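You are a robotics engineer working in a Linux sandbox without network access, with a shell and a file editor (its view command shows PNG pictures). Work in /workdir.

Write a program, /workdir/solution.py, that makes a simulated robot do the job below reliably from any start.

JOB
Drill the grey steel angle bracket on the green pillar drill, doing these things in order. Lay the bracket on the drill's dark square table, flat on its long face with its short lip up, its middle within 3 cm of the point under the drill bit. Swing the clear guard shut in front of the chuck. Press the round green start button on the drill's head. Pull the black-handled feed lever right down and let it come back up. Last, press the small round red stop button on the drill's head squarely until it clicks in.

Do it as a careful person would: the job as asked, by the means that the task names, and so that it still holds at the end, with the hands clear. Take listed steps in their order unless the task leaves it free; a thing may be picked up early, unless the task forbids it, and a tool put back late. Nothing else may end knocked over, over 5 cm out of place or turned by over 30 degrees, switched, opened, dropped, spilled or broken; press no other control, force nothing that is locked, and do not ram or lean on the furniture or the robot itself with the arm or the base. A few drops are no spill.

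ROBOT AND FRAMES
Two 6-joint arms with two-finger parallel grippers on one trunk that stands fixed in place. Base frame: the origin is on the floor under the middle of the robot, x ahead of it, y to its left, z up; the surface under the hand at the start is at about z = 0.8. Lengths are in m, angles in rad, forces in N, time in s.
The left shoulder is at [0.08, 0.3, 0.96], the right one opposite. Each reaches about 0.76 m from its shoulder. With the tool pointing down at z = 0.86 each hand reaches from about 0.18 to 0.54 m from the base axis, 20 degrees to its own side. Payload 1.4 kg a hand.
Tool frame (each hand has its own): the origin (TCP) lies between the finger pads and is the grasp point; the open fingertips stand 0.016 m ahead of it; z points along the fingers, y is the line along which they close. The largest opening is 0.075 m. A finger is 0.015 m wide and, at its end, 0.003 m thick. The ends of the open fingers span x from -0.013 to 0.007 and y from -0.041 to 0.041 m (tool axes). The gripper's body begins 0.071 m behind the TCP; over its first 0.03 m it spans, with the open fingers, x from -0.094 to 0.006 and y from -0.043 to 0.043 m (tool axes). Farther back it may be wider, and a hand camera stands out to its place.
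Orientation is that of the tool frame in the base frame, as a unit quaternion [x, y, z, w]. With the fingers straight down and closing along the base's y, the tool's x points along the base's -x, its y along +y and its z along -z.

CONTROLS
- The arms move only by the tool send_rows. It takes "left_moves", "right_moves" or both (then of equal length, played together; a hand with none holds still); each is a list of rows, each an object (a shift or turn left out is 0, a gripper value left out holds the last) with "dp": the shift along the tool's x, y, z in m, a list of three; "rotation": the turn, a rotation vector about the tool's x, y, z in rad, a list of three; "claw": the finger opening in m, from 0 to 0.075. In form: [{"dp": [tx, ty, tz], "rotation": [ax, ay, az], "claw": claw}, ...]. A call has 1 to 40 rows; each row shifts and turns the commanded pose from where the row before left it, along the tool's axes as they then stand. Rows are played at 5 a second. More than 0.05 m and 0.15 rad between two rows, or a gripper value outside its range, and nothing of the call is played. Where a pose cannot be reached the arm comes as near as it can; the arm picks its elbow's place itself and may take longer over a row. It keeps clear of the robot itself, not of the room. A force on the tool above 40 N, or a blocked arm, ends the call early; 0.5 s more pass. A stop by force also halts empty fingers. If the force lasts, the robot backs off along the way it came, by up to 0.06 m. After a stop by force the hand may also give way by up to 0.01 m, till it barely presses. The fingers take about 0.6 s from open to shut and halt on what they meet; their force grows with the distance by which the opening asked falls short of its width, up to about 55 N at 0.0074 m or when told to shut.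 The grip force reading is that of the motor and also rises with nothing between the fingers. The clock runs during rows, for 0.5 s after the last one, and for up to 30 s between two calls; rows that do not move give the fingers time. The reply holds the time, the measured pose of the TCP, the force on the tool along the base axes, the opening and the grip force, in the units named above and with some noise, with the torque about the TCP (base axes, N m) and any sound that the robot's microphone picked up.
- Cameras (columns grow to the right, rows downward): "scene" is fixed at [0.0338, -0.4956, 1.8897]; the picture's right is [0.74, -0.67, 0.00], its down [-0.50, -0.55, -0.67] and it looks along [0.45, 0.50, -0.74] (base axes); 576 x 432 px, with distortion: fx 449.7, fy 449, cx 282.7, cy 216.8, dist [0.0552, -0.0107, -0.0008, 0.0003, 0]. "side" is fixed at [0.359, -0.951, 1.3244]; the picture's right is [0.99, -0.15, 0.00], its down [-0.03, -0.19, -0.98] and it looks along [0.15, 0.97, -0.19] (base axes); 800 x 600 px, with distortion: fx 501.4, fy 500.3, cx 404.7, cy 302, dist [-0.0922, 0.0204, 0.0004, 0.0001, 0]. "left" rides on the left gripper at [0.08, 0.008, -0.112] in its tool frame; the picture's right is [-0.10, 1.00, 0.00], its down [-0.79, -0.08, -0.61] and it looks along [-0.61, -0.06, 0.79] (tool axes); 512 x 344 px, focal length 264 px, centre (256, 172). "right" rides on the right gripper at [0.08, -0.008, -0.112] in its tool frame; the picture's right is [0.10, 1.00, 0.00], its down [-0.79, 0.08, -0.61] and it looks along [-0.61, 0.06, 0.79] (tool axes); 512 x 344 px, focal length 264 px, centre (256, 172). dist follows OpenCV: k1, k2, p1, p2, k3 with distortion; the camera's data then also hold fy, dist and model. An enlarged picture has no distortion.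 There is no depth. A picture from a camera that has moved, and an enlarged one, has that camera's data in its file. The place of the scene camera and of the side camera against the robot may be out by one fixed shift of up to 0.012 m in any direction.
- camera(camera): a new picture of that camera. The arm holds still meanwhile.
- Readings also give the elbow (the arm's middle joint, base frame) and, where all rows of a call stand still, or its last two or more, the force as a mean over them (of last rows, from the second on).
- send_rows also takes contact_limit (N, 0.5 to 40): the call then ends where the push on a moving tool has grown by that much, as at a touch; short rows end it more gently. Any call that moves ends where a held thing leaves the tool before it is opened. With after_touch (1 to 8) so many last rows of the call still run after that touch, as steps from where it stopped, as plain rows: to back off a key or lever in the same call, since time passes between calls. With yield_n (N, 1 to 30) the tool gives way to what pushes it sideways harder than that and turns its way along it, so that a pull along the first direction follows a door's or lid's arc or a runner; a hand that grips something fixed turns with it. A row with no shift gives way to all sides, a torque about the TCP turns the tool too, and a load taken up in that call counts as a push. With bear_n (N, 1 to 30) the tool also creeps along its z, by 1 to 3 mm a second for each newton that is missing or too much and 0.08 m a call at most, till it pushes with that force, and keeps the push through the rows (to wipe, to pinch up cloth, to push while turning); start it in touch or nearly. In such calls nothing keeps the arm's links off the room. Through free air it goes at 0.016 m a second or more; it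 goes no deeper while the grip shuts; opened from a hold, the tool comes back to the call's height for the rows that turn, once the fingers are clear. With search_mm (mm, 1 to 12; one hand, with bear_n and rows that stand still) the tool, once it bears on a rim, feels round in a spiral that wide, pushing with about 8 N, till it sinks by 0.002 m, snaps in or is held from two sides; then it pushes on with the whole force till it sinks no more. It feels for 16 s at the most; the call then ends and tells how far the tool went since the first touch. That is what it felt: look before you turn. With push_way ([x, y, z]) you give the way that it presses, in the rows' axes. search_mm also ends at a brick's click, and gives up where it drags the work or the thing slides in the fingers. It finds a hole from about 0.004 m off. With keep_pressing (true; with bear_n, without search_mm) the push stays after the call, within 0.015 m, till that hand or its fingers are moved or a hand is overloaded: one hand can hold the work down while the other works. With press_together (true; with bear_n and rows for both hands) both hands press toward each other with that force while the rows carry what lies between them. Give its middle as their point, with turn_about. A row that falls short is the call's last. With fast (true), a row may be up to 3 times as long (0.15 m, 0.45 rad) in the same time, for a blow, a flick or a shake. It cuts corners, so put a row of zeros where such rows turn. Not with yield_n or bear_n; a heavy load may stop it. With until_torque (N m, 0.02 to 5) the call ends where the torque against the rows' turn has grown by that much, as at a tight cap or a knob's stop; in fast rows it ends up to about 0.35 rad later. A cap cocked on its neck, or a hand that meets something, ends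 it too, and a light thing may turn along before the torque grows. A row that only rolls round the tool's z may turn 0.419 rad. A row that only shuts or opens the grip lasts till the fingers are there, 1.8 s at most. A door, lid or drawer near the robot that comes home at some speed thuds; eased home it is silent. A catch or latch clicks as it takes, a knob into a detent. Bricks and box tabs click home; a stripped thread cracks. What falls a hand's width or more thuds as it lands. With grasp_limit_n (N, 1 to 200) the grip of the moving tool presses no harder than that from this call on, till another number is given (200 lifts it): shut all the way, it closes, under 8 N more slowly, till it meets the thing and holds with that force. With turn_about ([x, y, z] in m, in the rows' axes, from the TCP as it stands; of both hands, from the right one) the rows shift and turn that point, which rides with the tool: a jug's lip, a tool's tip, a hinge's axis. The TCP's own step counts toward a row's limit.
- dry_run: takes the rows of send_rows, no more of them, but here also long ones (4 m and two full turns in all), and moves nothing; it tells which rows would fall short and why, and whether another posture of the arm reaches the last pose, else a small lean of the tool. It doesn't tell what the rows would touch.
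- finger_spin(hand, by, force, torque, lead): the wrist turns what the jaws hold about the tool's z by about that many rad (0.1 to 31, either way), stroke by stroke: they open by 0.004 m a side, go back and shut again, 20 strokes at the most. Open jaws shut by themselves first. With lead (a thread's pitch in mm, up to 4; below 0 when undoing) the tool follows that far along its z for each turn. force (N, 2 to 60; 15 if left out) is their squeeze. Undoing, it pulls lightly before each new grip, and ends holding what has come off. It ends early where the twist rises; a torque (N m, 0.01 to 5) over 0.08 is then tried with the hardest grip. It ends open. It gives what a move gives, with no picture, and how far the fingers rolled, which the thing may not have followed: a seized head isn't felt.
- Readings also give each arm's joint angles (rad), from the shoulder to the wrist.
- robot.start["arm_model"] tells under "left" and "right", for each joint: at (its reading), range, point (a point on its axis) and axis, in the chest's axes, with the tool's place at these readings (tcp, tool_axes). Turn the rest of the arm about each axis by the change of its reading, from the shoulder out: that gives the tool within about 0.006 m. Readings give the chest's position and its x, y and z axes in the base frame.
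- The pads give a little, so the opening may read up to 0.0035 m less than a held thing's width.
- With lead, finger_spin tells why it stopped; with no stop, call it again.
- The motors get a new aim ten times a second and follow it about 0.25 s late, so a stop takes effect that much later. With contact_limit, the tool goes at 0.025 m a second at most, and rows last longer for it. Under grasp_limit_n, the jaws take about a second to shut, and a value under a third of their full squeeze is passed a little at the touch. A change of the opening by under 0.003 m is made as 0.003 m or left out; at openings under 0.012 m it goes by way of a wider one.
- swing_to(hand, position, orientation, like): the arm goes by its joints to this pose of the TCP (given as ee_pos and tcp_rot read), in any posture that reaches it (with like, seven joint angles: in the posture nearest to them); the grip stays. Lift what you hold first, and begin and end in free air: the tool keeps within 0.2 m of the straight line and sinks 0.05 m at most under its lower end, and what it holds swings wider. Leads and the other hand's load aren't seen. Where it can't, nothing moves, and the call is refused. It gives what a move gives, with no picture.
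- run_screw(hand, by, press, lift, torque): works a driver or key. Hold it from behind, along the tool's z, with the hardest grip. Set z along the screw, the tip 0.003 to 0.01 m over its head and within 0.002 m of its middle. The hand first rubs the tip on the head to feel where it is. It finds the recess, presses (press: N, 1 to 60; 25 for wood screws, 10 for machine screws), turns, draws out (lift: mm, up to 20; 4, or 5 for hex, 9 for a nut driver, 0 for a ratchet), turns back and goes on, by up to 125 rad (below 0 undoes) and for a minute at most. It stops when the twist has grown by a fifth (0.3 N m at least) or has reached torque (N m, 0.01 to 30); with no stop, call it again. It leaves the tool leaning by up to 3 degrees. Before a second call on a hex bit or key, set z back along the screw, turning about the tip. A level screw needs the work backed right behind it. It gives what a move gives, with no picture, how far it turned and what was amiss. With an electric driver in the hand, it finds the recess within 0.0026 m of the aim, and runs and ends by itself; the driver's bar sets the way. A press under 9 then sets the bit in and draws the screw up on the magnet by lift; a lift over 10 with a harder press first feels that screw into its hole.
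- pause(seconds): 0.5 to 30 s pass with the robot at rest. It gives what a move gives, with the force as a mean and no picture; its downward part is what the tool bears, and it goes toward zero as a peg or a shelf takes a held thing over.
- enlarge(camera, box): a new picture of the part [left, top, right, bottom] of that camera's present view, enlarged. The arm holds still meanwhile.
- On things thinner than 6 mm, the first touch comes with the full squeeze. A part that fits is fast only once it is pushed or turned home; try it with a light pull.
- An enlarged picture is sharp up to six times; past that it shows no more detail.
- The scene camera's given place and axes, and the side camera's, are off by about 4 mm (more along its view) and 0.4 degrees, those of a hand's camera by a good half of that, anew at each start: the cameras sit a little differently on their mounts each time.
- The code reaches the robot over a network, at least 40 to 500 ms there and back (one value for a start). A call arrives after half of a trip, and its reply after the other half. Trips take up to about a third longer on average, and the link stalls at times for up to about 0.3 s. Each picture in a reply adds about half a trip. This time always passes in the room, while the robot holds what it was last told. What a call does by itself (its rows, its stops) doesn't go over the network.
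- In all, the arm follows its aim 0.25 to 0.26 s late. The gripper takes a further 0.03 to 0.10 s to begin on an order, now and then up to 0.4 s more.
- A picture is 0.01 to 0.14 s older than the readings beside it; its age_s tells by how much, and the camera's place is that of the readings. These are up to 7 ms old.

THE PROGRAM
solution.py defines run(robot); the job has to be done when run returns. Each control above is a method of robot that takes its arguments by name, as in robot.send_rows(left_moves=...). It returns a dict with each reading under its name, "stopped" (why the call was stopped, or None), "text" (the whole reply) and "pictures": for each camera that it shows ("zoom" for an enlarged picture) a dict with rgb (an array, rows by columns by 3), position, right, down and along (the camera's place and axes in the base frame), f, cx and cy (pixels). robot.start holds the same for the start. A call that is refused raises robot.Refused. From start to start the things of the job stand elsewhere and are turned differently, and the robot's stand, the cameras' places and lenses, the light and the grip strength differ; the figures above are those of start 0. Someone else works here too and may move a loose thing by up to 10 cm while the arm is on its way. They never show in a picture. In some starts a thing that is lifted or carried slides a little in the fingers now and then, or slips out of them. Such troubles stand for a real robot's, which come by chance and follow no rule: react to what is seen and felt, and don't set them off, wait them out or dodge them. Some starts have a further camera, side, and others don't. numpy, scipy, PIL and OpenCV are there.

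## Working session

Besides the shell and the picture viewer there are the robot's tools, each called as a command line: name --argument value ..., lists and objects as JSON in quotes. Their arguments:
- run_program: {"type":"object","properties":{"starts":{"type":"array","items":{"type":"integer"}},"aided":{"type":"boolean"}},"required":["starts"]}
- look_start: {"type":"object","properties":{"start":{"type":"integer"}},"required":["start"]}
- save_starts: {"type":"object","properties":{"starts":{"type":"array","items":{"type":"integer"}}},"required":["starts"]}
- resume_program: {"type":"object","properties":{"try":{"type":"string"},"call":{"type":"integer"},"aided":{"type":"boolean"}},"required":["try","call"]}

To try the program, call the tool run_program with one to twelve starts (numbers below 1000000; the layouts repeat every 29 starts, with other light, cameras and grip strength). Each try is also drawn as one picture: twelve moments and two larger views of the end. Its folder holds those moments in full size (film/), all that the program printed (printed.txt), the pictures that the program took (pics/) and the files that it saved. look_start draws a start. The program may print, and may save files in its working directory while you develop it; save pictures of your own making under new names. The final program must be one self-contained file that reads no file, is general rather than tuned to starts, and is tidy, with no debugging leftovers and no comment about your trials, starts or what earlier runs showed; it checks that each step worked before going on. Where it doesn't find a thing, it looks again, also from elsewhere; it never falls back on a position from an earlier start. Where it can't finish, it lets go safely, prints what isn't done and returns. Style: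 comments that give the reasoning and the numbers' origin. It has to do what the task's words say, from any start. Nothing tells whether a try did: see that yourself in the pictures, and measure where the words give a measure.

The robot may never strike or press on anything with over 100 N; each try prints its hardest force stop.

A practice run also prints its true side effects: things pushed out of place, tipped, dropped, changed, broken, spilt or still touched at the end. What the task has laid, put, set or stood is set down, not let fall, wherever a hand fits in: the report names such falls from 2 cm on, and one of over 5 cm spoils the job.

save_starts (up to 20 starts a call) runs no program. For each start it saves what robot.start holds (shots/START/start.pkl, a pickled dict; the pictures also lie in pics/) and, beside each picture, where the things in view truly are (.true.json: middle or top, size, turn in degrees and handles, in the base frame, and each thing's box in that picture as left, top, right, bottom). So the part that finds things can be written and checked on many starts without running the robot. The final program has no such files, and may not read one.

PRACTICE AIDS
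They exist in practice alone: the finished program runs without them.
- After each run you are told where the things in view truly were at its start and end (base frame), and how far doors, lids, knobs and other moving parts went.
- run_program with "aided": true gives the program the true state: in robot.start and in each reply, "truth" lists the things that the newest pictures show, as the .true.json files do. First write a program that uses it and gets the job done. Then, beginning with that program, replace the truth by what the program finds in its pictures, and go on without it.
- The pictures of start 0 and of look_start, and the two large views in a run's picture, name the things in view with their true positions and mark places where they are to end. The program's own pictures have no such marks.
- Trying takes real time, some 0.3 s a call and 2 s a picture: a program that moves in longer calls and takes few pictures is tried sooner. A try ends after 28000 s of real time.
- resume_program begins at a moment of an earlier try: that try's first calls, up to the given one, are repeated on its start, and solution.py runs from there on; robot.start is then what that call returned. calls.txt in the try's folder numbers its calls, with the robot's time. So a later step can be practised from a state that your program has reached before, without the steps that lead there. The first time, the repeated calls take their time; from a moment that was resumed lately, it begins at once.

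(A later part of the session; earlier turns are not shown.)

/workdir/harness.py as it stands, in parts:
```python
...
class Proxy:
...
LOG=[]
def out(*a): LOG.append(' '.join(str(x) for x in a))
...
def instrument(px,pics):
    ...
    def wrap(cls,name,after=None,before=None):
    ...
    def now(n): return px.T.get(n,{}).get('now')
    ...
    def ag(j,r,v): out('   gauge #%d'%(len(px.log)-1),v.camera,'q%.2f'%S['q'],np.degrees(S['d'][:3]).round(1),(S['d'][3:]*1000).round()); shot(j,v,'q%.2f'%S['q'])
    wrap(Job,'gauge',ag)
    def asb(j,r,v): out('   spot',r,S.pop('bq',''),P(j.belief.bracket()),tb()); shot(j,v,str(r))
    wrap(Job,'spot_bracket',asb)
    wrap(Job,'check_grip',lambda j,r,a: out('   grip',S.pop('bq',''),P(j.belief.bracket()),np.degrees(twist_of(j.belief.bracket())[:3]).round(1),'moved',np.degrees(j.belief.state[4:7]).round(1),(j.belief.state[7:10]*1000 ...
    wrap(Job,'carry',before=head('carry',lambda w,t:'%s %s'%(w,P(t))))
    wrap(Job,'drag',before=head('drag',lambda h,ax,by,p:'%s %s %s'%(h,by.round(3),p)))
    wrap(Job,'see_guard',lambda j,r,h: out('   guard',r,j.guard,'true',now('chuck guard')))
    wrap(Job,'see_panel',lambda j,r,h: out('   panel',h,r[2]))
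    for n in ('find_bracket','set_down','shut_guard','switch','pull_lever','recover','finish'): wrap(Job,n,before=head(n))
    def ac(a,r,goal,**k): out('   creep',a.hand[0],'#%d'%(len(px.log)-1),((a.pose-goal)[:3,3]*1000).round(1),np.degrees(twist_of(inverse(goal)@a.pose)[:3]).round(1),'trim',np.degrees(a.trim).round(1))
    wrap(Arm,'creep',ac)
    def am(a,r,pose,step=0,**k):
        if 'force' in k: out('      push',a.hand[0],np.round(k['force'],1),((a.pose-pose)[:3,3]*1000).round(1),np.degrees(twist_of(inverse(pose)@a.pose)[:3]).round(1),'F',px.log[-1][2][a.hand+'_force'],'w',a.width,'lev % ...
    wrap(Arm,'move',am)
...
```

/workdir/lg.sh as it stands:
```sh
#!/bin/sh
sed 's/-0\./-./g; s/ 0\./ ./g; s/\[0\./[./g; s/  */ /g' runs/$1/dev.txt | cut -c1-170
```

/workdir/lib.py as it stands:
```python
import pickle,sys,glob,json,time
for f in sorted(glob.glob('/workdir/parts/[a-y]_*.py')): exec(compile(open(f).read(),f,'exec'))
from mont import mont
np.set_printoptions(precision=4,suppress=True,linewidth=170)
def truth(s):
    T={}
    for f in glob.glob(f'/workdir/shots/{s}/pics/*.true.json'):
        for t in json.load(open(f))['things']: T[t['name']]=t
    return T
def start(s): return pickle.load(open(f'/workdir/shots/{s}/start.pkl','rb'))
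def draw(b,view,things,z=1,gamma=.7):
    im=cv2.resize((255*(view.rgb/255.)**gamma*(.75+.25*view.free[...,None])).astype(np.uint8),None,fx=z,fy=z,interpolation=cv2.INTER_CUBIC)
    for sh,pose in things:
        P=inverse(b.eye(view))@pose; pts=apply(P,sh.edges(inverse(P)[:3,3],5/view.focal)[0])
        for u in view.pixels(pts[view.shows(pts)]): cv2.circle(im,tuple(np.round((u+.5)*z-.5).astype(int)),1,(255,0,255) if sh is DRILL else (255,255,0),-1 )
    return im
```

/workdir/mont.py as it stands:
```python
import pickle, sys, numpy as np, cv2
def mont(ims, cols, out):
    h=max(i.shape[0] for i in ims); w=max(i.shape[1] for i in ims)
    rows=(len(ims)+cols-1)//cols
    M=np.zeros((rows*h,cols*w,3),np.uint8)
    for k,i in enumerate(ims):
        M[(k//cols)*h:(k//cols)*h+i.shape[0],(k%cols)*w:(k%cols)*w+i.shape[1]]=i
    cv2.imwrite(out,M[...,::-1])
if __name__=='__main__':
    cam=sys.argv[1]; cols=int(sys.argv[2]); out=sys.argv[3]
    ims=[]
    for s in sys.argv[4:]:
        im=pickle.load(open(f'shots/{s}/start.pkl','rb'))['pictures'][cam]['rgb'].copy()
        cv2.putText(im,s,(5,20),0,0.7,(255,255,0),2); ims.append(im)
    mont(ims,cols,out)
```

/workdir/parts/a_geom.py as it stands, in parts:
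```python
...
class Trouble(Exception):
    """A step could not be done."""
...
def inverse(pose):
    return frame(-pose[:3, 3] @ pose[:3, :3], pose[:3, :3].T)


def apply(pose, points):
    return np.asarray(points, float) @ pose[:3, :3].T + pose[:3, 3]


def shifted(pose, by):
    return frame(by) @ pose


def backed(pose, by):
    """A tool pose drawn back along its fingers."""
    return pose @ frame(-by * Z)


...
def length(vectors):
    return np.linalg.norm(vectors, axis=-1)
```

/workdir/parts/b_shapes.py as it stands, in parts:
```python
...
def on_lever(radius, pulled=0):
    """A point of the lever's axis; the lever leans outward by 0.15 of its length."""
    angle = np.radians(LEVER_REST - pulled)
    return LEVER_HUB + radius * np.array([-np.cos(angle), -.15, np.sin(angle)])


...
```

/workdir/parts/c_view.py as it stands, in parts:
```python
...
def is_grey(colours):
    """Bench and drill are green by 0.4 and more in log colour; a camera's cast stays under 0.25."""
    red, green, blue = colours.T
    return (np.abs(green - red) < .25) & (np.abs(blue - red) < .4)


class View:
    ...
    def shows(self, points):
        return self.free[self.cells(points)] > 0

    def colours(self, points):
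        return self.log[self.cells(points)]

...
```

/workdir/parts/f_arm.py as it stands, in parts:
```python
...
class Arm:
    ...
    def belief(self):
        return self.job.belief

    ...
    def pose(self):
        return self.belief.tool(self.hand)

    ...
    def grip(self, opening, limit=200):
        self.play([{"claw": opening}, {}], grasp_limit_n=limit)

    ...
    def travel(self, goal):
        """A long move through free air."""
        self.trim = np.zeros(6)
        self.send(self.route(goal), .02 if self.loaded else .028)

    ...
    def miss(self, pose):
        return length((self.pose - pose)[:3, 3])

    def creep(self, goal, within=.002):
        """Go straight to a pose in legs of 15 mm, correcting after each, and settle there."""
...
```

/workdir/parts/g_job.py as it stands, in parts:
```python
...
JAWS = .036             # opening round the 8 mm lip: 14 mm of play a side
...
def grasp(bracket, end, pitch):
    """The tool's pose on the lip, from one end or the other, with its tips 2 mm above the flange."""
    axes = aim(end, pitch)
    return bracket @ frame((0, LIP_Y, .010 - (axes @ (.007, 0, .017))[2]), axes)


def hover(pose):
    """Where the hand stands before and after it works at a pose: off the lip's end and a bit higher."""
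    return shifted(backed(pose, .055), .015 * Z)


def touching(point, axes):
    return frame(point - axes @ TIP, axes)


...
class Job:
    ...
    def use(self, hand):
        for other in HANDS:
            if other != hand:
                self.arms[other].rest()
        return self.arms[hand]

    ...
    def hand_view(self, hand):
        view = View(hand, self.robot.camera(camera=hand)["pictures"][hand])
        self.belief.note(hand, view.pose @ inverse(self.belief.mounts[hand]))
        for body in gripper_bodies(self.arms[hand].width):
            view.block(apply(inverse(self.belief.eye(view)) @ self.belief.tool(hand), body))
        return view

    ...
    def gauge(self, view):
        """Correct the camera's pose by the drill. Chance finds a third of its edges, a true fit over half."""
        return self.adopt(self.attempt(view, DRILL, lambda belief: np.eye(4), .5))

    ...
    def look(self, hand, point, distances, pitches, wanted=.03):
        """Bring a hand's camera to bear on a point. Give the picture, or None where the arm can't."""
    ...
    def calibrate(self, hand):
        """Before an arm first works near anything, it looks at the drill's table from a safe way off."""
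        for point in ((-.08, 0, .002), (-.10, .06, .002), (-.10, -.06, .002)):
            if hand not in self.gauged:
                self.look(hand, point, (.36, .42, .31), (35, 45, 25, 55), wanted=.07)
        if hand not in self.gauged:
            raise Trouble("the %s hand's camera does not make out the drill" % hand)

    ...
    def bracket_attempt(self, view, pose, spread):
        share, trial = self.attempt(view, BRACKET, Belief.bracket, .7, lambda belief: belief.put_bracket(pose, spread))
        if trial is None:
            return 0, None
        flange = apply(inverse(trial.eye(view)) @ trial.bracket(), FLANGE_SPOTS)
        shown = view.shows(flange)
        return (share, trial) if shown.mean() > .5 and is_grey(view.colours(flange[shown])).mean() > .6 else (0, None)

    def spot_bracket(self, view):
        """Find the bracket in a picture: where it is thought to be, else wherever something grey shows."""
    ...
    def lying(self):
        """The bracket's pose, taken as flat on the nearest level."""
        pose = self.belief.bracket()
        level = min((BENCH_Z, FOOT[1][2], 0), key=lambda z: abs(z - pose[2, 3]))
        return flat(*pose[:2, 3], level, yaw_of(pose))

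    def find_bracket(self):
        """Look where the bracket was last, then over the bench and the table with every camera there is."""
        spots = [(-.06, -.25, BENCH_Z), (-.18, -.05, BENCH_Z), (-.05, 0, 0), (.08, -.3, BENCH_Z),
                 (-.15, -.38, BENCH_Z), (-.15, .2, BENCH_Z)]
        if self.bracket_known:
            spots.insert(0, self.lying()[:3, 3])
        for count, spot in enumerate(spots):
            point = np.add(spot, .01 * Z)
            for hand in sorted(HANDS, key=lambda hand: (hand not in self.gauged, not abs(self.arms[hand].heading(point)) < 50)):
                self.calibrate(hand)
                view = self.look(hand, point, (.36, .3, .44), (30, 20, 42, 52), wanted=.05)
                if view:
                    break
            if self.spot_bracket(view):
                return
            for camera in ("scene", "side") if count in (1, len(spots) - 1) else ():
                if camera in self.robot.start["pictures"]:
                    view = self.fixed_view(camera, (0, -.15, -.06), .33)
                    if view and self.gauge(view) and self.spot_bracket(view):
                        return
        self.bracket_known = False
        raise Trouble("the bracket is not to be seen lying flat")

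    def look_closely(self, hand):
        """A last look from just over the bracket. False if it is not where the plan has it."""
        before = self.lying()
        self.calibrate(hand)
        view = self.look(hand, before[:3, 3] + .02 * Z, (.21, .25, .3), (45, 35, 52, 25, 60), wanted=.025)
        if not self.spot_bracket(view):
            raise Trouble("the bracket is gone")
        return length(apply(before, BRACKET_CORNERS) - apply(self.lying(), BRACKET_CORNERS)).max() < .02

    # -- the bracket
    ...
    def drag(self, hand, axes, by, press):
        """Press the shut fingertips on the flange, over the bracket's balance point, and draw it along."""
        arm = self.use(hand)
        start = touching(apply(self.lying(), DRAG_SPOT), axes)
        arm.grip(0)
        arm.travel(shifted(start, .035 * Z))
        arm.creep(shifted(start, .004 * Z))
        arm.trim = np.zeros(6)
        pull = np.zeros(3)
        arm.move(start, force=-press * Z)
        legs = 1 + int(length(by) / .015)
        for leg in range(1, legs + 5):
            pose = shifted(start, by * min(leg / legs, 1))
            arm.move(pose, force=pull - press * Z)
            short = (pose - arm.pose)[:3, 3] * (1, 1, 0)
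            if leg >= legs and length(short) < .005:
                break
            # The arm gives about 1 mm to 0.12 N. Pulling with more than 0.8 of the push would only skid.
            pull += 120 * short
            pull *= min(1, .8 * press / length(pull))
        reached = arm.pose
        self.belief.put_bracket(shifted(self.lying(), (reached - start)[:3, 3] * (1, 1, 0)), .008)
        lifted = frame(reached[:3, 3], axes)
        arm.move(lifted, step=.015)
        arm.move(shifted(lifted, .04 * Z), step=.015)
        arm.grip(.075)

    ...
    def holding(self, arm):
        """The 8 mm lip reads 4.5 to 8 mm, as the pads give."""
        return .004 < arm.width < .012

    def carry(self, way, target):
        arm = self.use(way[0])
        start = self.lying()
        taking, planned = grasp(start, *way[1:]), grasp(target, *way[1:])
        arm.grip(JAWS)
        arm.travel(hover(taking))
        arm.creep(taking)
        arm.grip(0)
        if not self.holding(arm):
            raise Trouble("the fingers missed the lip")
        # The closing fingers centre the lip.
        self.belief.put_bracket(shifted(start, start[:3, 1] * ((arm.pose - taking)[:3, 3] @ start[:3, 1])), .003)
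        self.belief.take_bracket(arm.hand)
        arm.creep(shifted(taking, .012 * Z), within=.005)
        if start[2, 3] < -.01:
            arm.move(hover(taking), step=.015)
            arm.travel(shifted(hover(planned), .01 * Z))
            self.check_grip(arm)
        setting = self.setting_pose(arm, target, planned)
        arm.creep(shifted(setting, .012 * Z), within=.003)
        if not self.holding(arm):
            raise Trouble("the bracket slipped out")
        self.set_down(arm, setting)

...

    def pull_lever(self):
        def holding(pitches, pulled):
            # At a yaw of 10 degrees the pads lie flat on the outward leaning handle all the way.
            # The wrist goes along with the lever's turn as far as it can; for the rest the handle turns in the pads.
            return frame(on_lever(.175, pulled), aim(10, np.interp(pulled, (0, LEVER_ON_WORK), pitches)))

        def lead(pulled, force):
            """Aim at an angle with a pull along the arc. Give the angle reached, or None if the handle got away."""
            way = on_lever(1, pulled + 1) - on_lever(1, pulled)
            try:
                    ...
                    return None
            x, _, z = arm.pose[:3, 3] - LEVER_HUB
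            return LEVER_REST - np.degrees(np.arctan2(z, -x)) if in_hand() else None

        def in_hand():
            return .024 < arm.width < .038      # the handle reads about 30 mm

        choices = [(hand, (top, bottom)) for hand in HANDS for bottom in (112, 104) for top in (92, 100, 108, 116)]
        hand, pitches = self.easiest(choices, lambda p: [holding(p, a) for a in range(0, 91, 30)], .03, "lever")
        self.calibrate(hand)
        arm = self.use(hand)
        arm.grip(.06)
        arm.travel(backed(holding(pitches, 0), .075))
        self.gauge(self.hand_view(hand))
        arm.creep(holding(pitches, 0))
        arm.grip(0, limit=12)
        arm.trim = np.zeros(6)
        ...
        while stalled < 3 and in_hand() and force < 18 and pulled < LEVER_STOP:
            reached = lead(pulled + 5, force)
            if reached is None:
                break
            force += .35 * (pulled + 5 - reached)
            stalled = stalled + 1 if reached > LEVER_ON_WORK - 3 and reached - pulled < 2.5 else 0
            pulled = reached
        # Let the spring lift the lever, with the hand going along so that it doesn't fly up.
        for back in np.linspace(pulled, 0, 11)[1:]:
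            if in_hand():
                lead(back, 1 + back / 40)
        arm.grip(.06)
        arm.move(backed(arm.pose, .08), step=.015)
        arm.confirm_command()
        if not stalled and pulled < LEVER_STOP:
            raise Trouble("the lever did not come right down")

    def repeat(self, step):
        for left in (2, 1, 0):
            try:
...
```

```bash
cd /workdir && ./lg.sh 013_start6 | sed -n '/pull_lever/,/switch/p' | cut -c1-130
```

```text
#96 t171 pull_lever 
 gauge #99 right q0.68 [ .1 -.1 .1] [-2. -1. 1.]
 creep r #105 [-.4 -1.2 .8] [.1 . .1] trim [-.3 .7 -1.3 1.1 .4 .1]
 push r [-1.3 . -1.5] [1.7 1.8 4.6] [-.7 -1.3 -. ] F [6.7, 2.1, 7.3] w .0294 lev 3.5 3.7
 push r [-1.6 . -2. ] [1. 1.8 4.4] [-.6 -.9 -.1] F [8.0, 2.0, 9.2] w .0294 lev 7.2 7.5
 push r [-1.7 . -2.5] [.6 2.1 3.7] [-.8 -.4 -.3] F [6.9, 2.4, 6.9] w .0294 lev 11.1 11.5
 push r [-1.7 . -2.9] [.1 2.3 3. ] [-.8 -.5 -.6] F [5.7, .9, 6.6] w .0294 lev 15.3 15.7
 push r [-1.6 . -3.3] [.5 2.3 3.2] [-.8 -.5 -.7] F [4.2, .3, 6.5] w .0297 lev 19.3 19.6
 push r [-1.5 . -3.7] [-.3 2.4 2. ] [-1. -.3 -.7] F [5.4, -.1, 6.1] w .0297 lev 23.7 24.1
 push r [-1.3 . -4. ] [-. 2.2 2.6] [-1.1 -.4 -.7] F [3.6, 1.5, 6.4] w .0297 lev 27.9 28.3
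 push r [-1.1 . -4.3] [. 2.2 2.8] [-.9 -.5 -1. ] F [3.9, .1, 6.9] w .0297 lev 32.0 32.4
 push r [-.8 . -4.7] [.6 1.4 3.2] [-.8 -.7 -.8] F [3.8, 1.4, 7.7] w .03 lev 36.0 36.3
 push r [-.5 . -5.1] [.1 2. 2.4] [-.7 -.7 -.9] F [3.0, .1, 7.1] w .03 lev 40.2 40.4
 push r [-.1 . -5.4] [.4 1.2 3.9] [-.7 -.6 -.9] F [2.0, .1, 6.4] w .0302 lev 43.9 44.1
 push r [ .2 . -5.9] [.1 .7 1.4] [-.6 -.2 -1. ] F [3.0, 1.5, 6.2] w .0305 lev 48.4 48.6
 push r [ .7 . -6. ] [-.1 .6 1.3] [-.5 . -1. ] F [.1, .8, 7.2] w .0305 lev 53.0 53.1
 push r [ 1.2 . -6.1] [-.3 .5 2.5] [-.3 .1 -.7] F [.6, 2.9, 8.2] w .0305 lev 57.2 57.2
 push r [ 1.7 . -6.3] [-.1 .7 1. ] [-.3 .3 -.6] F [-.5, 1.8, 7.2] w .0302 lev 61.8 61.7
 push r [ 2.3 . -6.2] [-.1 .5 .2] [-.4 .4 -.5] F [-1.8, .8, 8.5] w .0302 lev 66.8 66.4
 push r [ 2.8 . -6. ] [-.3 .7 -.1] [-.2 .3 -.3] F [-2.8, 2.4, 8.1] w .0302 lev 71.8 71.3
 push r [ 3.3 . -5.7] [-1. .7 .9] [-.1 .1 -.1] F [-4.0, 1.0, 6.1] w .0302 lev 76.4 75.8
 push r [ 3.9 . -5.6] [-1. .8 .9] [-. .3 . ] F [-5.8, .3, 6.6] w .03 lev 80.9 80.0
 push r [ 4.4 . -5.4] [-5.7 1.6 9.2] [-.2 -1.8 .6] F [-13.2, -1.6, 5.0] w .03 lev 82.4 80.0
 push r [ 5.3 . -6.2] [-7.3 1.7 10.5] [-.1 -2.4 .7] F [-17.0, -1.7, 5.4] w .03 lev 83.2 80.1
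 push r [ 6.4 . -7.2] [-8.3 1.5 11.9] [-.2 -2.9 .7] F [-17.4, -.9, 4.8] w .0297 lev 83.5 80.1
 push r [ 1.4 . -2.5] [-3.3 1.8 16.2] [-.4 -3.3 1.3] F [-.8, 1.8, 5.2] w .0302 lev 69.8 66.3
 push r [ .9 . -2.5] [ .1 2.5 12.1] [-.5 -2.6 1.5] F [6.4, 2.5, 2.5] w .0302 lev 63.0 59.4
 push r [ .5 . -2.4] [2.7 3.1 4.3] [-.5 -1.3 1.1] F [8.0, 2.3, 2.8] w .0302 lev 57.2 53.5
 push r [ .1 . -2.2] [ 3.7 3. -4.7] [-.4 -.2 .5] F [9.9, 3.4, 1.3] w .0302 lev 51.7 47.9
 push r [-.2 . -2. ] [ 3.2 2.7 -11.7] [-.4 1.2 .2] F [3.5, .8, -1.5] w .0302 lev 45.5 41.3
 push r [-.4 . -1.8] [ 2.6 1.3 -12.6] [-.1 1.6 -.3] F [-.3, -.2, -2.4] w .03 lev 37.3 32.5
 push r [-.6 . -1.5] [ 1.3 1.1 -13.1] [ .2 1.8 -.5] F [1.1, -.8, -.2] w .0294 lev 29.0 23.5
 push r [-.7 . -1.2] [ 2.1 1.2 -12. ] [-. 1.6 -.6] F [-2.2, -1.2, -1.6] w .0291 lev 19.9 13.8
 push r [-.7 . -.9] [ 2.2 .7 -11.6] [ .1 1.4 -.4] F [-1.9, -1.3, -2.2] w .0291 lev 11.0 4.5
 push r [-.7 . -.7] [ -6.2 -.8 -20.4] [ .1 4.3 -.7] F [-9.0, -1.5, -6.4] w .0291 lev 6.4 -.0
#140 t230 switch 
```

```bash
cd /workdir && cat vs.py; python3 vs.py 013 2 1.0 99 143
```

```text
import sys,pickle,cv2,glob
from mont import mont
r=glob.glob(f'runs/{sys.argv[1]}*')[0]; S=pickle.load(open(r+'/shots.pkl','rb')); sc=float(sys.argv[3]); ks=[int(k) for k in sys.argv[4:]] or list(S)
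mont([cv2.resize(cv2.imdecode(S[k],1),None,fx=sc,fy=sc,interpolation=cv2.INTER_AREA) for k in ks],int(sys.argv[2]),'v/a.png')
```

View /workdir/v/a.png

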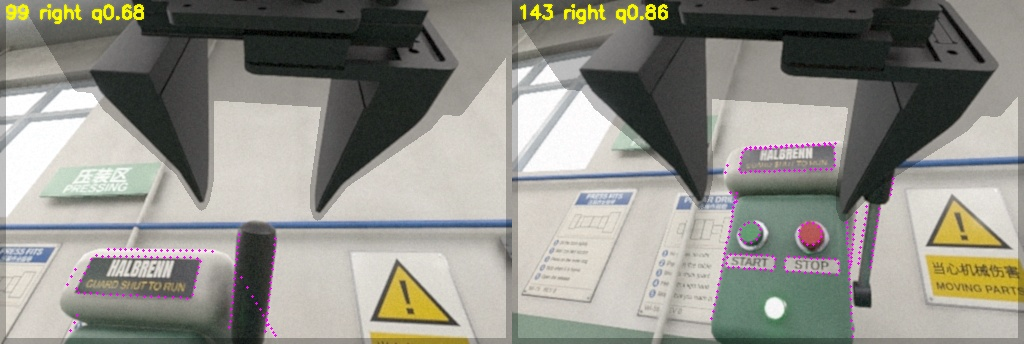

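```bash
cd /workdir && python3 - <<'E'
p='parts/g_job.py'; s=open(p).read()
s=s.replace('''        self.calibrate(hand)
        arm = self.use(hand)
        arm.grip(.06)
        arm.travel(backed(holding(pitches, 0), .075))
        self.gauge(self.hand_view(hand))
''','''        self.calibrate(hand)
        arm = self.use(hand)
        arm.grip(.075)
        self.see_lever(hand)
        arm.travel(backed(holding(pitches, 0), .075))
        self.gauge(self.hand_view(hand))
''')
s=s.replace('''        for back in np.linspace(pulled, 0, 11)[1:]:
            if in_hand():
                lead(back, 1 + back / 40)
        arm.grip(.06)
''','''        # The handle has crept in the pads by some 5 degrees, so it is at rest that much sooner.
        for back in np.linspace(pulled, 5, 11)[1:]:
            if in_hand():
                lead(back, 1 + back / 40)
        arm.grip(.075)
''')
s=s.replace('''            raise Trouble("the lever did not come right down")
''','''            raise Trouble("the lever did not come right down")
        if not self.see_lever(hand):
            raise Trouble("the lever is not seen to be up again")
''')
s=s.replace('''    def pull_lever(self):
''','''    def see_lever(self, hand):
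        """Look at the lever. Give whether its black handle shows at rest, darker than what is beside it."""
        view = self.look(hand, on_lever(.12) + .02 * Y, (.32, .28, .36, .24), (90, 100, 80, 110), wanted=.04)
        if view is None:
            return False
        handle = np.array([on_lever(radius) for radius in np.linspace(.115, .18, 9)])
        on, beside = (apply(inverse(self.belief.eye(view)), handle - aside * Y) for aside in (0, .028))
        darker = (view.colours(beside) - view.colours(on)).mean(1)[view.shows(on) & view.shows(beside)]
        return len(darker) > 1 and np.median(darker) > .4

    def pull_lever(self):
''')
s=s.replace('''lambda p: [holding(p, a) for a in range(0, 91, 30)], .03, "lever")''','''lambda p: [holding(p, a) for a in range(0, 91, 30)], .04, "lever")''')
s=s.replace('''        return (share, trial) if shown.mean() > .5 and is_grey(view.colours(flange[shown])).mean() > .6 else (0, None)
''','''        return (share, trial) if shown.mean() > .5 and is_grey(view.colours(flange[shown])).mean() > .6 else (0, None)
''')
s=s.replace('''        return length(apply(before, BRACKET_CORNERS) - apply(self.lying(), BRACKET_CORNERS)).max() < .02
''','''        return self.moved(before) < .02

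    def moved(self, before):
        return length(apply(before, BRACKET_CORNERS) - apply(self.lying(), BRACKET_CORNERS)).max()

    def check_place(self, hand):
        """With the fingers just off the bracket, make sure that no one has moved it meanwhile."""
        before, view = self.lying(), self.hand_view(hand)
        if self.spot_bracket(view):
            there = self.moved(before) < .012
        else:
            # The fingers may hide too much of its outline; then grey in the flange's place has to do.
            flange = apply(inverse(self.belief.eye(view)) @ before, FLANGE_SPOTS)
            there = (is_grey(view.colours(flange)) | ~view.shows(flange)).mean() > .85
        if not there:
            raise Trouble("the bracket has been moved")
''')
s=s.replace('''        start = self.lying()
        taking, planned = grasp(start, *way[1:]), grasp(target, *way[1:])
        arm.grip(JAWS)
        arm.travel(hover(taking))
        arm.creep(taking)
''','''        arm.travel(hover(grasp(self.lying(), *way[1:])))
        self.check_place(arm.hand)
        start = self.lying()
        taking, planned = grasp(start, *way[1:]), grasp(target, *way[1:])
        arm.grip(JAWS)
        arm.creep(taking)
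''')
s=s.replace('''        start = touching(apply(self.lying(), DRAG_SPOT), axes)
        arm.grip(0)
        arm.travel(shifted(start, .035 * Z))
''','''        arm.travel(touching(apply(self.lying(), DRAG_SPOT) + .06 * Z, axes))
        self.check_place(hand)
        start = touching(apply(self.lying(), DRAG_SPOT), axes)
        arm.grip(0)
''')
open(p,'w').write(s)
s=open('harness.py').read()
s=s.replace("    wrap(Job,'see_panel'","    wrap(Job,'see_lever',lambda j,r,h: out('   lever up',r,now('drill feed lever')))\n    wrap(Job,'see_panel'")
s=s.replace("        if 'force' in k: out(","        if 'grasp_limit_n' in k: LOG[-1]+=('' if LOG[-1].startswith('    lev') else '') ; (LOG[-1].startswith('    lev') or out('    lev')); LOG[-1]+=' %.0f/%.0f:%.0f'%(LEVER_REST-np.degrees(np.arctan2(a.pose[2,3]-.3,.02-a.pose[0,3])),now('drill feed lever') or 0,length(k['force']))\n        elif 'force' in k: out(")
s=s.replace("    def ac(a,r,goal,**k): out(","    def ac(a,r,goal,**k): a.miss(goal)>.003 and out(")
open('harness.py','w').write(s)
E
printf '#!/bin/sh\nsed "s/-0\\./-./g; s/ 0\\./ ./g; s/\\[0\\./[./g; s/(0\\./(./g; s/  */ /g" runs/$1*/dev.txt | cut -c1-260\n' > lg.sh; cat > solution.py <<'E'
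import sys; sys.path.insert(0,'/workdir')
from harness import run
E
```

```text
(no output)
```

run_program --starts '[1,10,17]' --aided true

```text
start 1: the program ran to its end; ended at 38 s after 15 calls; force stops 0; side effects: none; picture: runs/014_start1/film.png
truly, at the start (base frame, m): engine bracket middle [0.671, -0.176, 0.815], turned 90.0 degrees; drill table top [0.7, 0.0, 0.92], turned -90.0 degrees; chuck guard middle [0.683, 0.117, 1.076], turned to 90.0 degrees (shut 0.0, open 100.0); pillar drill start button middle [0.626, 0.028, 1.25], slid to -0.0 (shut 0.0, open 0.004); drill feed lever middle [0.641, -0.089, 1.305], turned to -0.0 degrees (shut 0.0, open 100.0); pillar drill stop button middle [0.626, -0.028, 1.25], slid to -0.0 (shut 0.0, open 0.004); hand tools drawer middle [0.653, -0.2, 0.659], slid to 0.0 (shut 0.0, open 0.359); pressed parts bin middle [0.72, 0.57, 0.84], turned -90.0 degrees; wire wheel stop button middle [0.631, -0.665, 0.86], slid to -0.0 (shut 0.0, open 0.004)
truly, at the end (base frame, m): engine bracket middle [0.671, -0.176, 0.815], turned 90.0 degrees; drill table top [0.7, 0.0, 0.92], turned -90.0 degrees; chuck guard middle [0.683, 0.117, 1.076], turned to 90.0 degrees (shut 0.0, open 100.0); pillar drill start button middle [0.626, 0.028, 1.25], slid to -0.0 (shut 0.0, open 0.004); drill feed lever middle [0.641, -0.089, 1.305], turned to -0.0 degrees (shut 0.0, open 100.0); pillar drill stop button middle [0.626, -0.028, 1.25], slid to -0.0 (shut 0.0, open 0.004); wire wheel start button middle [0.631, -0.61, 0.86], slid to -0.0 (shut 0.0, open 0.004); wire wheel stop button middle [0.631, -0.665, 0.86], slid to -0.0 (shut 0.0, open 0.004)
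truly, parts that move: chuck guard turns from 0 (shut) to 100 (open) degrees: 90 at the start, 90 to 90 on the way, 90 at the end; pillar drill start button slides from 0 (shut) to 4 (open) mm: -0 at the start, -0 to -0 on the way, -0 at the end; drill feed lever turns from 0 (shut) to 100 (open) degrees: -0 at the start, -0 to -0 on the way, -0 at the end; pillar drill stop button slides from 0 (shut) to 4 (open) mm: -0 at the start, -0 to -0 on the way, -0 at the end; hand tools drawer slides from 0 (shut) to 359 (open) mm: 0 at the start, 0 to 0 on the way, 0 at the end; wire wheel stop button slides from 0 (shut) to 4 (open) mm: -0 at the start, -0 to -0 on the way, -0 at the end; drill chuck turns from 0 (shut) to 360 (open) degrees: 0 at the start, 0 to 0 on the way, 0 at the end; drill quill slides from 0 (shut) to 80 (open) mm: -0 at the start, -0 to -0 on the way, -0 at the end
Trying again: the bracket is gone
Giving up: 0.0751 is not a number from 0 to 0.075
Not done: lay the bracket under the bit; shut the guard; start the drill; pull the feed lever; stop the drill; take the hands away
Could not let go: 0.0751 is not a number from 0 to 0.075
calls 14 t 37.7 cpu 8

start 10: the program ran to its end; ended at 298 s after 170 calls; force stops 1, the hardest at 46 N; side effects: none; picture: runs/014_start10/film.png
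truly, at the start (base frame, m): engine bracket middle [0.436, -0.257, 0.815], turned 90.0 degrees; drill table top [0.65, 0.0, 0.92], turned -90.0 degrees; chuck guard middle [0.633, 0.117, 1.076], turned to 90.0 degrees (shut 0.0, open 100.0); pillar drill start button middle [0.576, 0.028, 1.25], slid to -0.0 (shut 0.0, open 0.004); drill feed lever middle [0.591, -0.089, 1.305], turned to -0.0 degrees (shut 0.0, open 100.0); pillar drill stop button middle [0.576, -0.028, 1.25], slid to -0.0 (shut 0.0, open 0.004); hand tools drawer middle [0.603, -0.2, 0.659], slid to 0.0 (shut 0.0, open 0.359); pressed parts bin middle [0.67, 0.57, 0.84], turned -90.0 degrees; drill chuck middle [0.65, 0.0, 1.069], turned to 0.0 degrees (shut 0.0, open 360.0)
truly, at the end (base frame, m): engine bracket middle [0.64, 0.0, 0.935], turned 92.0 degrees; drill table top [0.65, 0.0, 0.92], turned -90.0 degrees; chuck guard middle [0.614, 0.014, 1.076], turned to 0.0 degrees (shut 0.0, open 100.0); pillar drill start button middle [0.576, 0.028, 1.25], slid to -0.0 (shut 0.0, open 0.004); drill feed lever middle [0.591, -0.089, 1.305], turned to -0.0 degrees (shut 0.0, open 100.0); pillar drill stop button middle [0.576, -0.028, 1.25], slid to -0.0 (shut 0.0, open 0.004); wire wheel start button middle [0.581, -0.61, 0.86], slid to -0.0 (shut 0.0, open 0.004)
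truly, parts that move: chuck guard turns from 0 (shut) to 100 (open) degrees: 90 at the start, 0 to 90 on the way, 0 at the end; pillar drill start button slides from 0 (shut) to 4 (open) mm: -0 at the start, -0 to 3.6 on the way, -0 at the end; drill feed lever turns from 0 (shut) to 100 (open) degrees: -0 at the start, -0 to 80.1 on the way, -0 at the end; pillar drill stop button slides from 0 (shut) to 4 (open) mm: -0 at the start, -0 to 4 on the way, -0 at the end; hand tools drawer slides from 0 (shut) to 359 (open) mm: 0 at the start, 0 to 0 on the way, 0 at the end; drill chuck turns from 0 (shut) to 360 (open) degrees: 0 at the start, 0 to 238540 on the way, 238540 at the end; drill quill slides from 0 (shut) to 80 (open) mm: -0 at the start, -0 to 64.1 on the way, -0 at the end; wire wheel start button slides from 0 (shut) to 4 (open) mm: -0 at the start, -0 to -0 on the way, -0 at the end
Trying again: the bracket lies where no hand can take or drag it
Trying again: the bracket lies where no hand can take or drag it
Trying again: the bracket is gone
Trying again: the left hand was stopped: stopped in row 18 (left hand): the force on the tool passed its limit at 46 N (the readings are from after the stop); the commanded pose is now the measured one
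The bracket is drilled and the drill is stopped.
calls 171 t 297.9 cpu 20

start 17: the program ran to its end; ended at 287 s after 176 calls; force stops 0; side effects: none; picture: runs/014_start17/film.png
truly, at the start (base frame, m): engine bracket middle [0.673, -0.218, 0.815], turned 90.0 degrees; drill table top [0.7, 0.05, 0.92], turned -90.0 degrees; chuck guard middle [0.683, 0.167, 1.076], turned to 90.0 degrees (shut 0.0, open 100.0); pillar drill start button middle [0.626, 0.078, 1.25], slid to -0.0 (shut 0.0, open 0.004); drill feed lever middle [0.641, -0.039, 1.305], turned to -0.0 degrees (shut 0.0, open 100.0); pillar drill stop button middle [0.626, 0.022, 1.25], slid to -0.0 (shut 0.0, open 0.004); hand tools drawer middle [0.653, -0.15, 0.659], slid to 0.0 (shut 0.0, open 0.359); drill chuck middle [0.7, 0.05, 1.069], turned to 0.0 degrees (shut 0.0, open 360.0)
truly, at the end (base frame, m): engine bracket middle [0.694, 0.054, 0.935], turned 92.0 degrees; drill table top [0.7, 0.05, 0.92], turned -90.0 degrees; chuck guard middle [0.664, 0.064, 1.076], turned to -0.0 degrees (shut 0.0, open 100.0); pillar drill start button middle [0.626, 0.078, 1.25], slid to -0.0 (shut 0.0, open 0.004); drill feed lever middle [0.641, -0.039, 1.305], turned to -0.0 degrees (shut 0.0, open 100.0); pillar drill stop button middle [0.626, 0.022, 1.25], slid to -0.0 (shut 0.0, open 0.004); wire wheel start button middle [0.631, -0.56, 0.86], slid to -0.0 (shut 0.0, open 0.004); wire wheel stop button middle [0.631, -0.615, 0.86], slid to -0.0 (shut 0.0, open 0.004)
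truly, parts that move: chuck guard turns from 0 (shut) to 100 (open) degrees: 90 at the start, -0 to 90 on the way, -0 at the end; pillar drill start button slides from 0 (shut) to 4 (open) mm: -0 at the start, -0 to 4 on the way, -0 at the end; drill feed lever turns from 0 (shut) to 100 (open) degrees: -0 at the start, -0 to 80.1 on the way, -0 at the end; pillar drill stop button slides from 0 (shut) to 4 (open) mm: -0 at the start, -0 to 4 on the way, -0 at the end; hand tools drawer slides from 0 (shut) to 359 (open) mm: 0 at the start, 0 to 0 on the way, 0 at the end; drill chuck turns from 0 (shut) to 360 (open) degrees: 0 at the start, 0 to 253301 on the way, 253301 at the end; drill quill slides from 0 (shut) to 80 (open) mm: -0 at the start, -0 to 64.1 on the way, -0 at the end; wire wheel start button slides from 0 (shut) to 4 (open) mm: -0 at the start, -0 to -0 on the way, -0 at the end
Trying again: the bracket is gone
The bracket is drilled and the drill is stopped.
calls 177 t 287.3 cpu 15
```

```bash
cd /workdir && ./lg.sh 014_start1/ 2>/dev/null; for s in 1 10 17; do echo == $s; sed 's/-0\./-./g; s/ 0\./ ./g; s/\[0\./[./g; s/(0\./(./g; s/  */ /g' runs/014_start$s/dev.txt | sed '/shut_guard/,$d' | cut -c1-200; done
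```

```text
== 1
#6 t16 find_bracket 
 gauge #8 right q0.98 [1.6 2.4 2.3] [ 2. -10. 6.]
 gauge #10 right q0.85 [-. .1 -. ] [-3. 2. .]
 spot True [.91, .91, .68, .89, .88, .68, .7, .7, .89, .93] (-.028 -.176 -.120 y0) true (-.029 -.176 -.120 y0 t0)
 gauge #12 right q0.90 [ .1 -. .1] [-1. -1. -1.]
 spot False [.68, .68, .68, .5, .53, .37, .53, .53, .53, .0, .68] (-.028 -.177 -.120 y0) true (-.029 -.176 -.120 y0 t0)
PRINT Trying again: the bracket is gone
#12 t30 recover 
PRINT Giving up: .0751 is not a number from 0 to .075
PRINT Not done: lay the bracket under the bit; shut the guard; start the drill; pull the feed lever; stop the drill; take the hands away
#12 t30 recover 
PRINT Could not let go: .0751 is not a number from 0 to .075
#12 t30 finish 
calls 14 t 37.7 cpu 8
== 10
#6 t15 find_bracket 
 gauge #8 right q0.99 [ 1.2 .8 -1. ] [-2. -8. -2.]
 gauge #10 right q0.95 [-. -.2 .1] [-3. -. 1.]
 spot False [.43, .43, .0, .25, .34, .34, .27, .46, .42, .35] (.000 .000 .000 y0) true (-.214 -.257 -.120 y0 t0)
 gauge #12 right q0.95 [ . .2 -.1] [ 1. -1. -1.]
 spot True [.72, .47, .42, .0, .55, .54, .0, .74, .62, .58] (.068 .021 -.000 y-180) true (-.214 -.257 -.120 y0 t0)
PRINT Trying again: the bracket lies where no hand can take or drag it
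#12 t27 recover 
#14 t31 find_bracket 
 gauge #16 right q0.93 [-.2 .2 -.3] [ 2. 2. -.]
 spot True [.6, .76, .71, .79, .78, .61, .74, .4, .44, .62, .63] (.080 .011 -.000 y-180) true (-.214 -.257 -.120 y0 t0)
PRINT Trying again: the bracket lies where no hand can take or drag it
#16 t34 recover 
#18 t39 find_bracket 
 gauge #20 right q0.98 [ .2 -. -. ] [-. -1. -.]
 spot False [.45, .52, .42, .56, .55, .51, .4, .47, .34, .46, .33] (.080 .011 -.000 y-180) true (-.214 -.257 -.120 y0 t0)
 gauge #22 right q0.95 [-. -.3 .1] [-2. -. -.]
 spot False [.0, .4, .4, .34, .0, .34, .26, .37, .34, .32, .38] (.080 .011 -.000 y-180) true (-.214 -.257 -.120 y0 t0)
 gauge #23 scene q0.94 [. . .] [. . .]
 spot True [.46, 1.0, 1.0, .61, .77, .65, .6, 1.0, .62, .45, .58] (-.214 -.258 -.120 y0) true (-.214 -.257 -.120 y0 t0)
 gauge #26 left q0.99 [1.4 1. 1.8] [ 2. -1. -1.]
 gauge #28 left q0.00 [. . .] [. . .]
 spot False [.61, .66, .5, .62, .37, .38, .69, .49, .5, .43, .63] (-.214 -.258 -.120 y0) true (-.214 -.257 -.120 y0 t0)
PRINT Trying again: the bracket is gone
#28 t59 recover 
#30 t63 find_bracket 
 gauge #33 right q0.77 [-.1 -.1 .1] [ . -. -1.]
 spot True [.97] (-.214 -.256 -.120 y0) true (-.214 -.257 -.120 y0 t0)
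 gauge #37 left q0.00 [. . .] [. . .]
 spot True [.75] (-.215 -.254 -.120 y0) true (-.214 -.257 -.120 y0 t0)
#37 t88 carry ('left', 0, 74) (-.008 .000 .000 y0)
 spot True [.87] (-.217 -.256 -.120 y-0) true (-.214 -.257 -.120 y0 t0)
 creep l #48 [ 1.8 -1.8 4.1] [ .2 -.7 -.9] trim [ .2 -.3 . .8 -.3 .2]
 gauge #51 left q0.66 [ .4 -.2 .1] [-3. -2. -1.]
 grip [.98] (-.056 -.007 .069 y0) [-2.5 -2.6 .3] moved [ .3 -.2 .3] [ 2. -. .] true (-.059 -.006 .068 y0 t3)
#56 t121 set_down 
#62 t130 find_bracket 
 gauge #65 right q0.89 [ .2 .4 -.4] [ 1. -1. -.]
 spot True [.98] (-.009 -.000 .000 y2) true (-.010 .000 .000 y2 t0)
== 17
#6 t15 find_bracket 
 gauge #8 right q0.99 [ .6 1.8 -2.3] [-3. -4. 4.]
 gauge #10 right q0.97 [-. -.1 . ] [-1. 1. .]
 spot True [.93, .95, .93, .95, .74, .72, .93, .74, .71, .93] (-.026 -.268 -.120 y0) true (-.027 -.268 -.120 y0 t0)
 gauge #12 right q0.88 [-.1 -.2 -. ] [-. -. .]
 spot True [.94] (-.025 -.268 -.120 y0) true (-.027 -.268 -.120 y0 t0)
#12 t27 carry ('right', 0, 46) (-.170 -.230 -.120 y0)
 spot True [.95] (-.027 -.265 -.120 y-0) true (-.027 -.268 -.120 y0 t0)
 creep r #23 [ 3.5 .7 -1.7] [ .1 -.5 . ] trim [-.1 -.1 .1 .5 .3 . ]
 gauge #26 right q0.88 [ .3 -.2 . ] [ 1. -3. -1.]
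 grip [.97] (-.206 -.232 -.056 y0) [ .4 -3.1 .4] moved [ .4 -2.3 .4] [ . . -1.] true (-.205 -.232 -.058 y0 t3)
#31 t51 set_down 
 creep r #35 [2.5 .7 1.9] [-.2 -.7 .1] trim [.1 1.3 .9 1.6 .2 .3]
 gauge #42 left q0.98 [-1.3 3.4 .5] [11. 7. 4.]
 gauge #44 left q0.70 [. . .1] [ 2. -1. 1.]
 spot False [.7, .69, .0, .56, .0, .0, .0, .3, .26, .0, .0] (-.171 -.231 -.120 y0) true (-.165 -.228 -.120 y0 t0)
PRINT Trying again: the bracket is gone
#44 t74 recover 
#46 t78 find_bracket 
 gauge #49 right q0.98 [-.2 -.2 -. ] [-1. . -2.]
 spot True [.99] (-.165 -.229 -.120 y-0) true (-.165 -.228 -.120 y0 t0)
 gauge #52 left q0.84 [-.1 -.1 .4] [ 1. -1. 1.]
 spot True [.74] (-.164 -.229 -.120 y-0) true (-.165 -.228 -.120 y0 t0)
#52 t100 carry ('left', 0, 74) (-.008 .000 .000 y0)
 spot True [.91] (-.167 -.229 -.120 y-3) true (-.165 -.228 -.120 y0 t0)
 creep l #64 [ 1.6 -1.3 3.5] [ .2 -.4 -.5] trim [-. -.6 .8 1.7 -.2 .2]
 gauge #67 left q0.80 [ .7 -. -.4] [-1. -6. -1.]
 grip [.95] (-.064 -.008 .055 y0) [-2.1 -2.5 .2] moved [-.3 -.6 .4] [-2. -1. -2.] true (-.063 -.006 .056 y0 t5)
#72 t131 set_down 
#78 t139 find_bracket 
 gauge #81 right q0.93 [ .2 .4 -.1] [ 1. -. .]
 spot True [.98] (-.005 .004 .000 y2) true (-.006 .004 .000 y2 t0)
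```

```bash
cd /workdir && cat > vs.py <<'E'
import sys,pickle,cv2,glob
from mont import mont
sc=float(sys.argv[2]); ims=[]
for a in sys.argv[3:]:
    r,ks=a.split(':'); S=pickle.load(open('runs/%s_start%s/shots.pkl'%tuple(r.split('_')),'rb'))
    ims+=[cv2.resize(cv2.imdecode(S[k],1),None,fx=sc,fy=sc,interpolation=cv2.INTER_AREA) for k in ([int(k) for k in ks.split(',')] if ks else list(S))]
mont(ims,int(sys.argv[1]),'v/a.png')
E
cat > lg.sh <<'E'
#!/bin/sh
r=$(echo $1 | sed 's/_/_start/')
sed 's/-0\./-./g; s/ 0\./ ./g; s/\[0\./[./g; s/(0\./(./g; s/  */ /g' runs/$r/dev.txt | cut -c1-${2:-200}
E
python3 vs.py 3 1.0 014_1:12 014_10:10,12,28,37 014_17:44; ./lg.sh 014_10 300 | sed -n '/shut_guard/,$p'
```

```text
#65 t141 shut_guard 
 gauge #69 left q0.85 [-.2 -.3 .2] [-1. 1. -3.]
 guard True 90 true 90.0
 creep l #74 [-.3 1.1 -3. ] [-. .1 -.2] trim [-.3 .6 -.3 . .6 -. ]
 ! 75 ['stopped in row 18 (left hand): the force on the tool passed its limit at 46 N (the readings are from after the']
PRINT Trying again: the left hand was stopped: stopped in row 18 (left hand): the force on the tool passed its limit at 46 N (the readings are from after the stop); the commanded pose is now the measured one
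#75 t166 recover 
#78 t171 shut_guard 
 gauge #81 left q0.79 [ .2 .1 -. ] [ 1. -. -.]
 guard True 72 true 73.1
 ! 88 ['heard: click']
 gauge #92 left q0.72 [-.1 -. .1] [ . 1. -.]
 guard True 0 true .0
#92 t195 switch 
 gauge #96 right q0.83 [ .2 -.2 -. ] [ 1. 2. -3.]
 panel right False
 gauge #99 right q0.79 [-.1 -.1 -.1] [ 1. -. 1.]
 ! 102 ['heard: click']
 push r [2. . .] [ 1.5 -1.3 -.5] [.6 .3 .2] F [-6.8, -4.3, -4.1] w .0 lev 30.0 -.0
 gauge #107 right q0.80 [-.2 -.2 . ] [ . 2. -1.]
 panel right True
#107 t221 pull_lever 
 gauge #110 right q0.86 [ .1 -.1 .1] [-1. -1. -.]
 lever up True -.0
 gauge #112 right q0.69 [-. -. .] [-. -. -1.]
 lev 3/3:2 6/6:3 10/9:3 13/12:4 17/17:4 21/20:5 25/24:5 29/28:6 33/32:6 38/36:6 44/42:6 50/49:6 54/52:5 58/56:6 63/60:6 69/66:6 75/72:6 81/78:6 83/80:5 85/80:6 86/80:7 87/80:9 74/68:3 66/60:3 60/54:3 55/48:2 48/42:2 41/35:2 34/27:2 25/19:2
 ! 149 ['stopped in row 2 (right hand): the held thing left the tool; the commanded pose is now the measured one']
 gauge #154 right q0.84 [ .1 .1 -.2] [ . -1. .]
 lever up True -.0
#154 t274 switch 
 gauge #157 right q0.85 [ .1 -.1 -. ] [1. . .]
 panel right True
 gauge #160 right q0.84 [-.4 . . ] [-1. 3. .]
 ! 164 ['heard: click']
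 push r [2. . .] [ .6 -.8 . ] [-. .1 -.1] F [-7.6, -3.1, -4.2] w .0 lev 29.9 -.0
 gauge #169 right q0.81 [ .5 -. -. ] [ 1. -2. .]
 panel right False
#169 t292 finish 
PRINT The bracket is drilled and the drill is stopped.
calls 171 t 297.9 cpu 20
```

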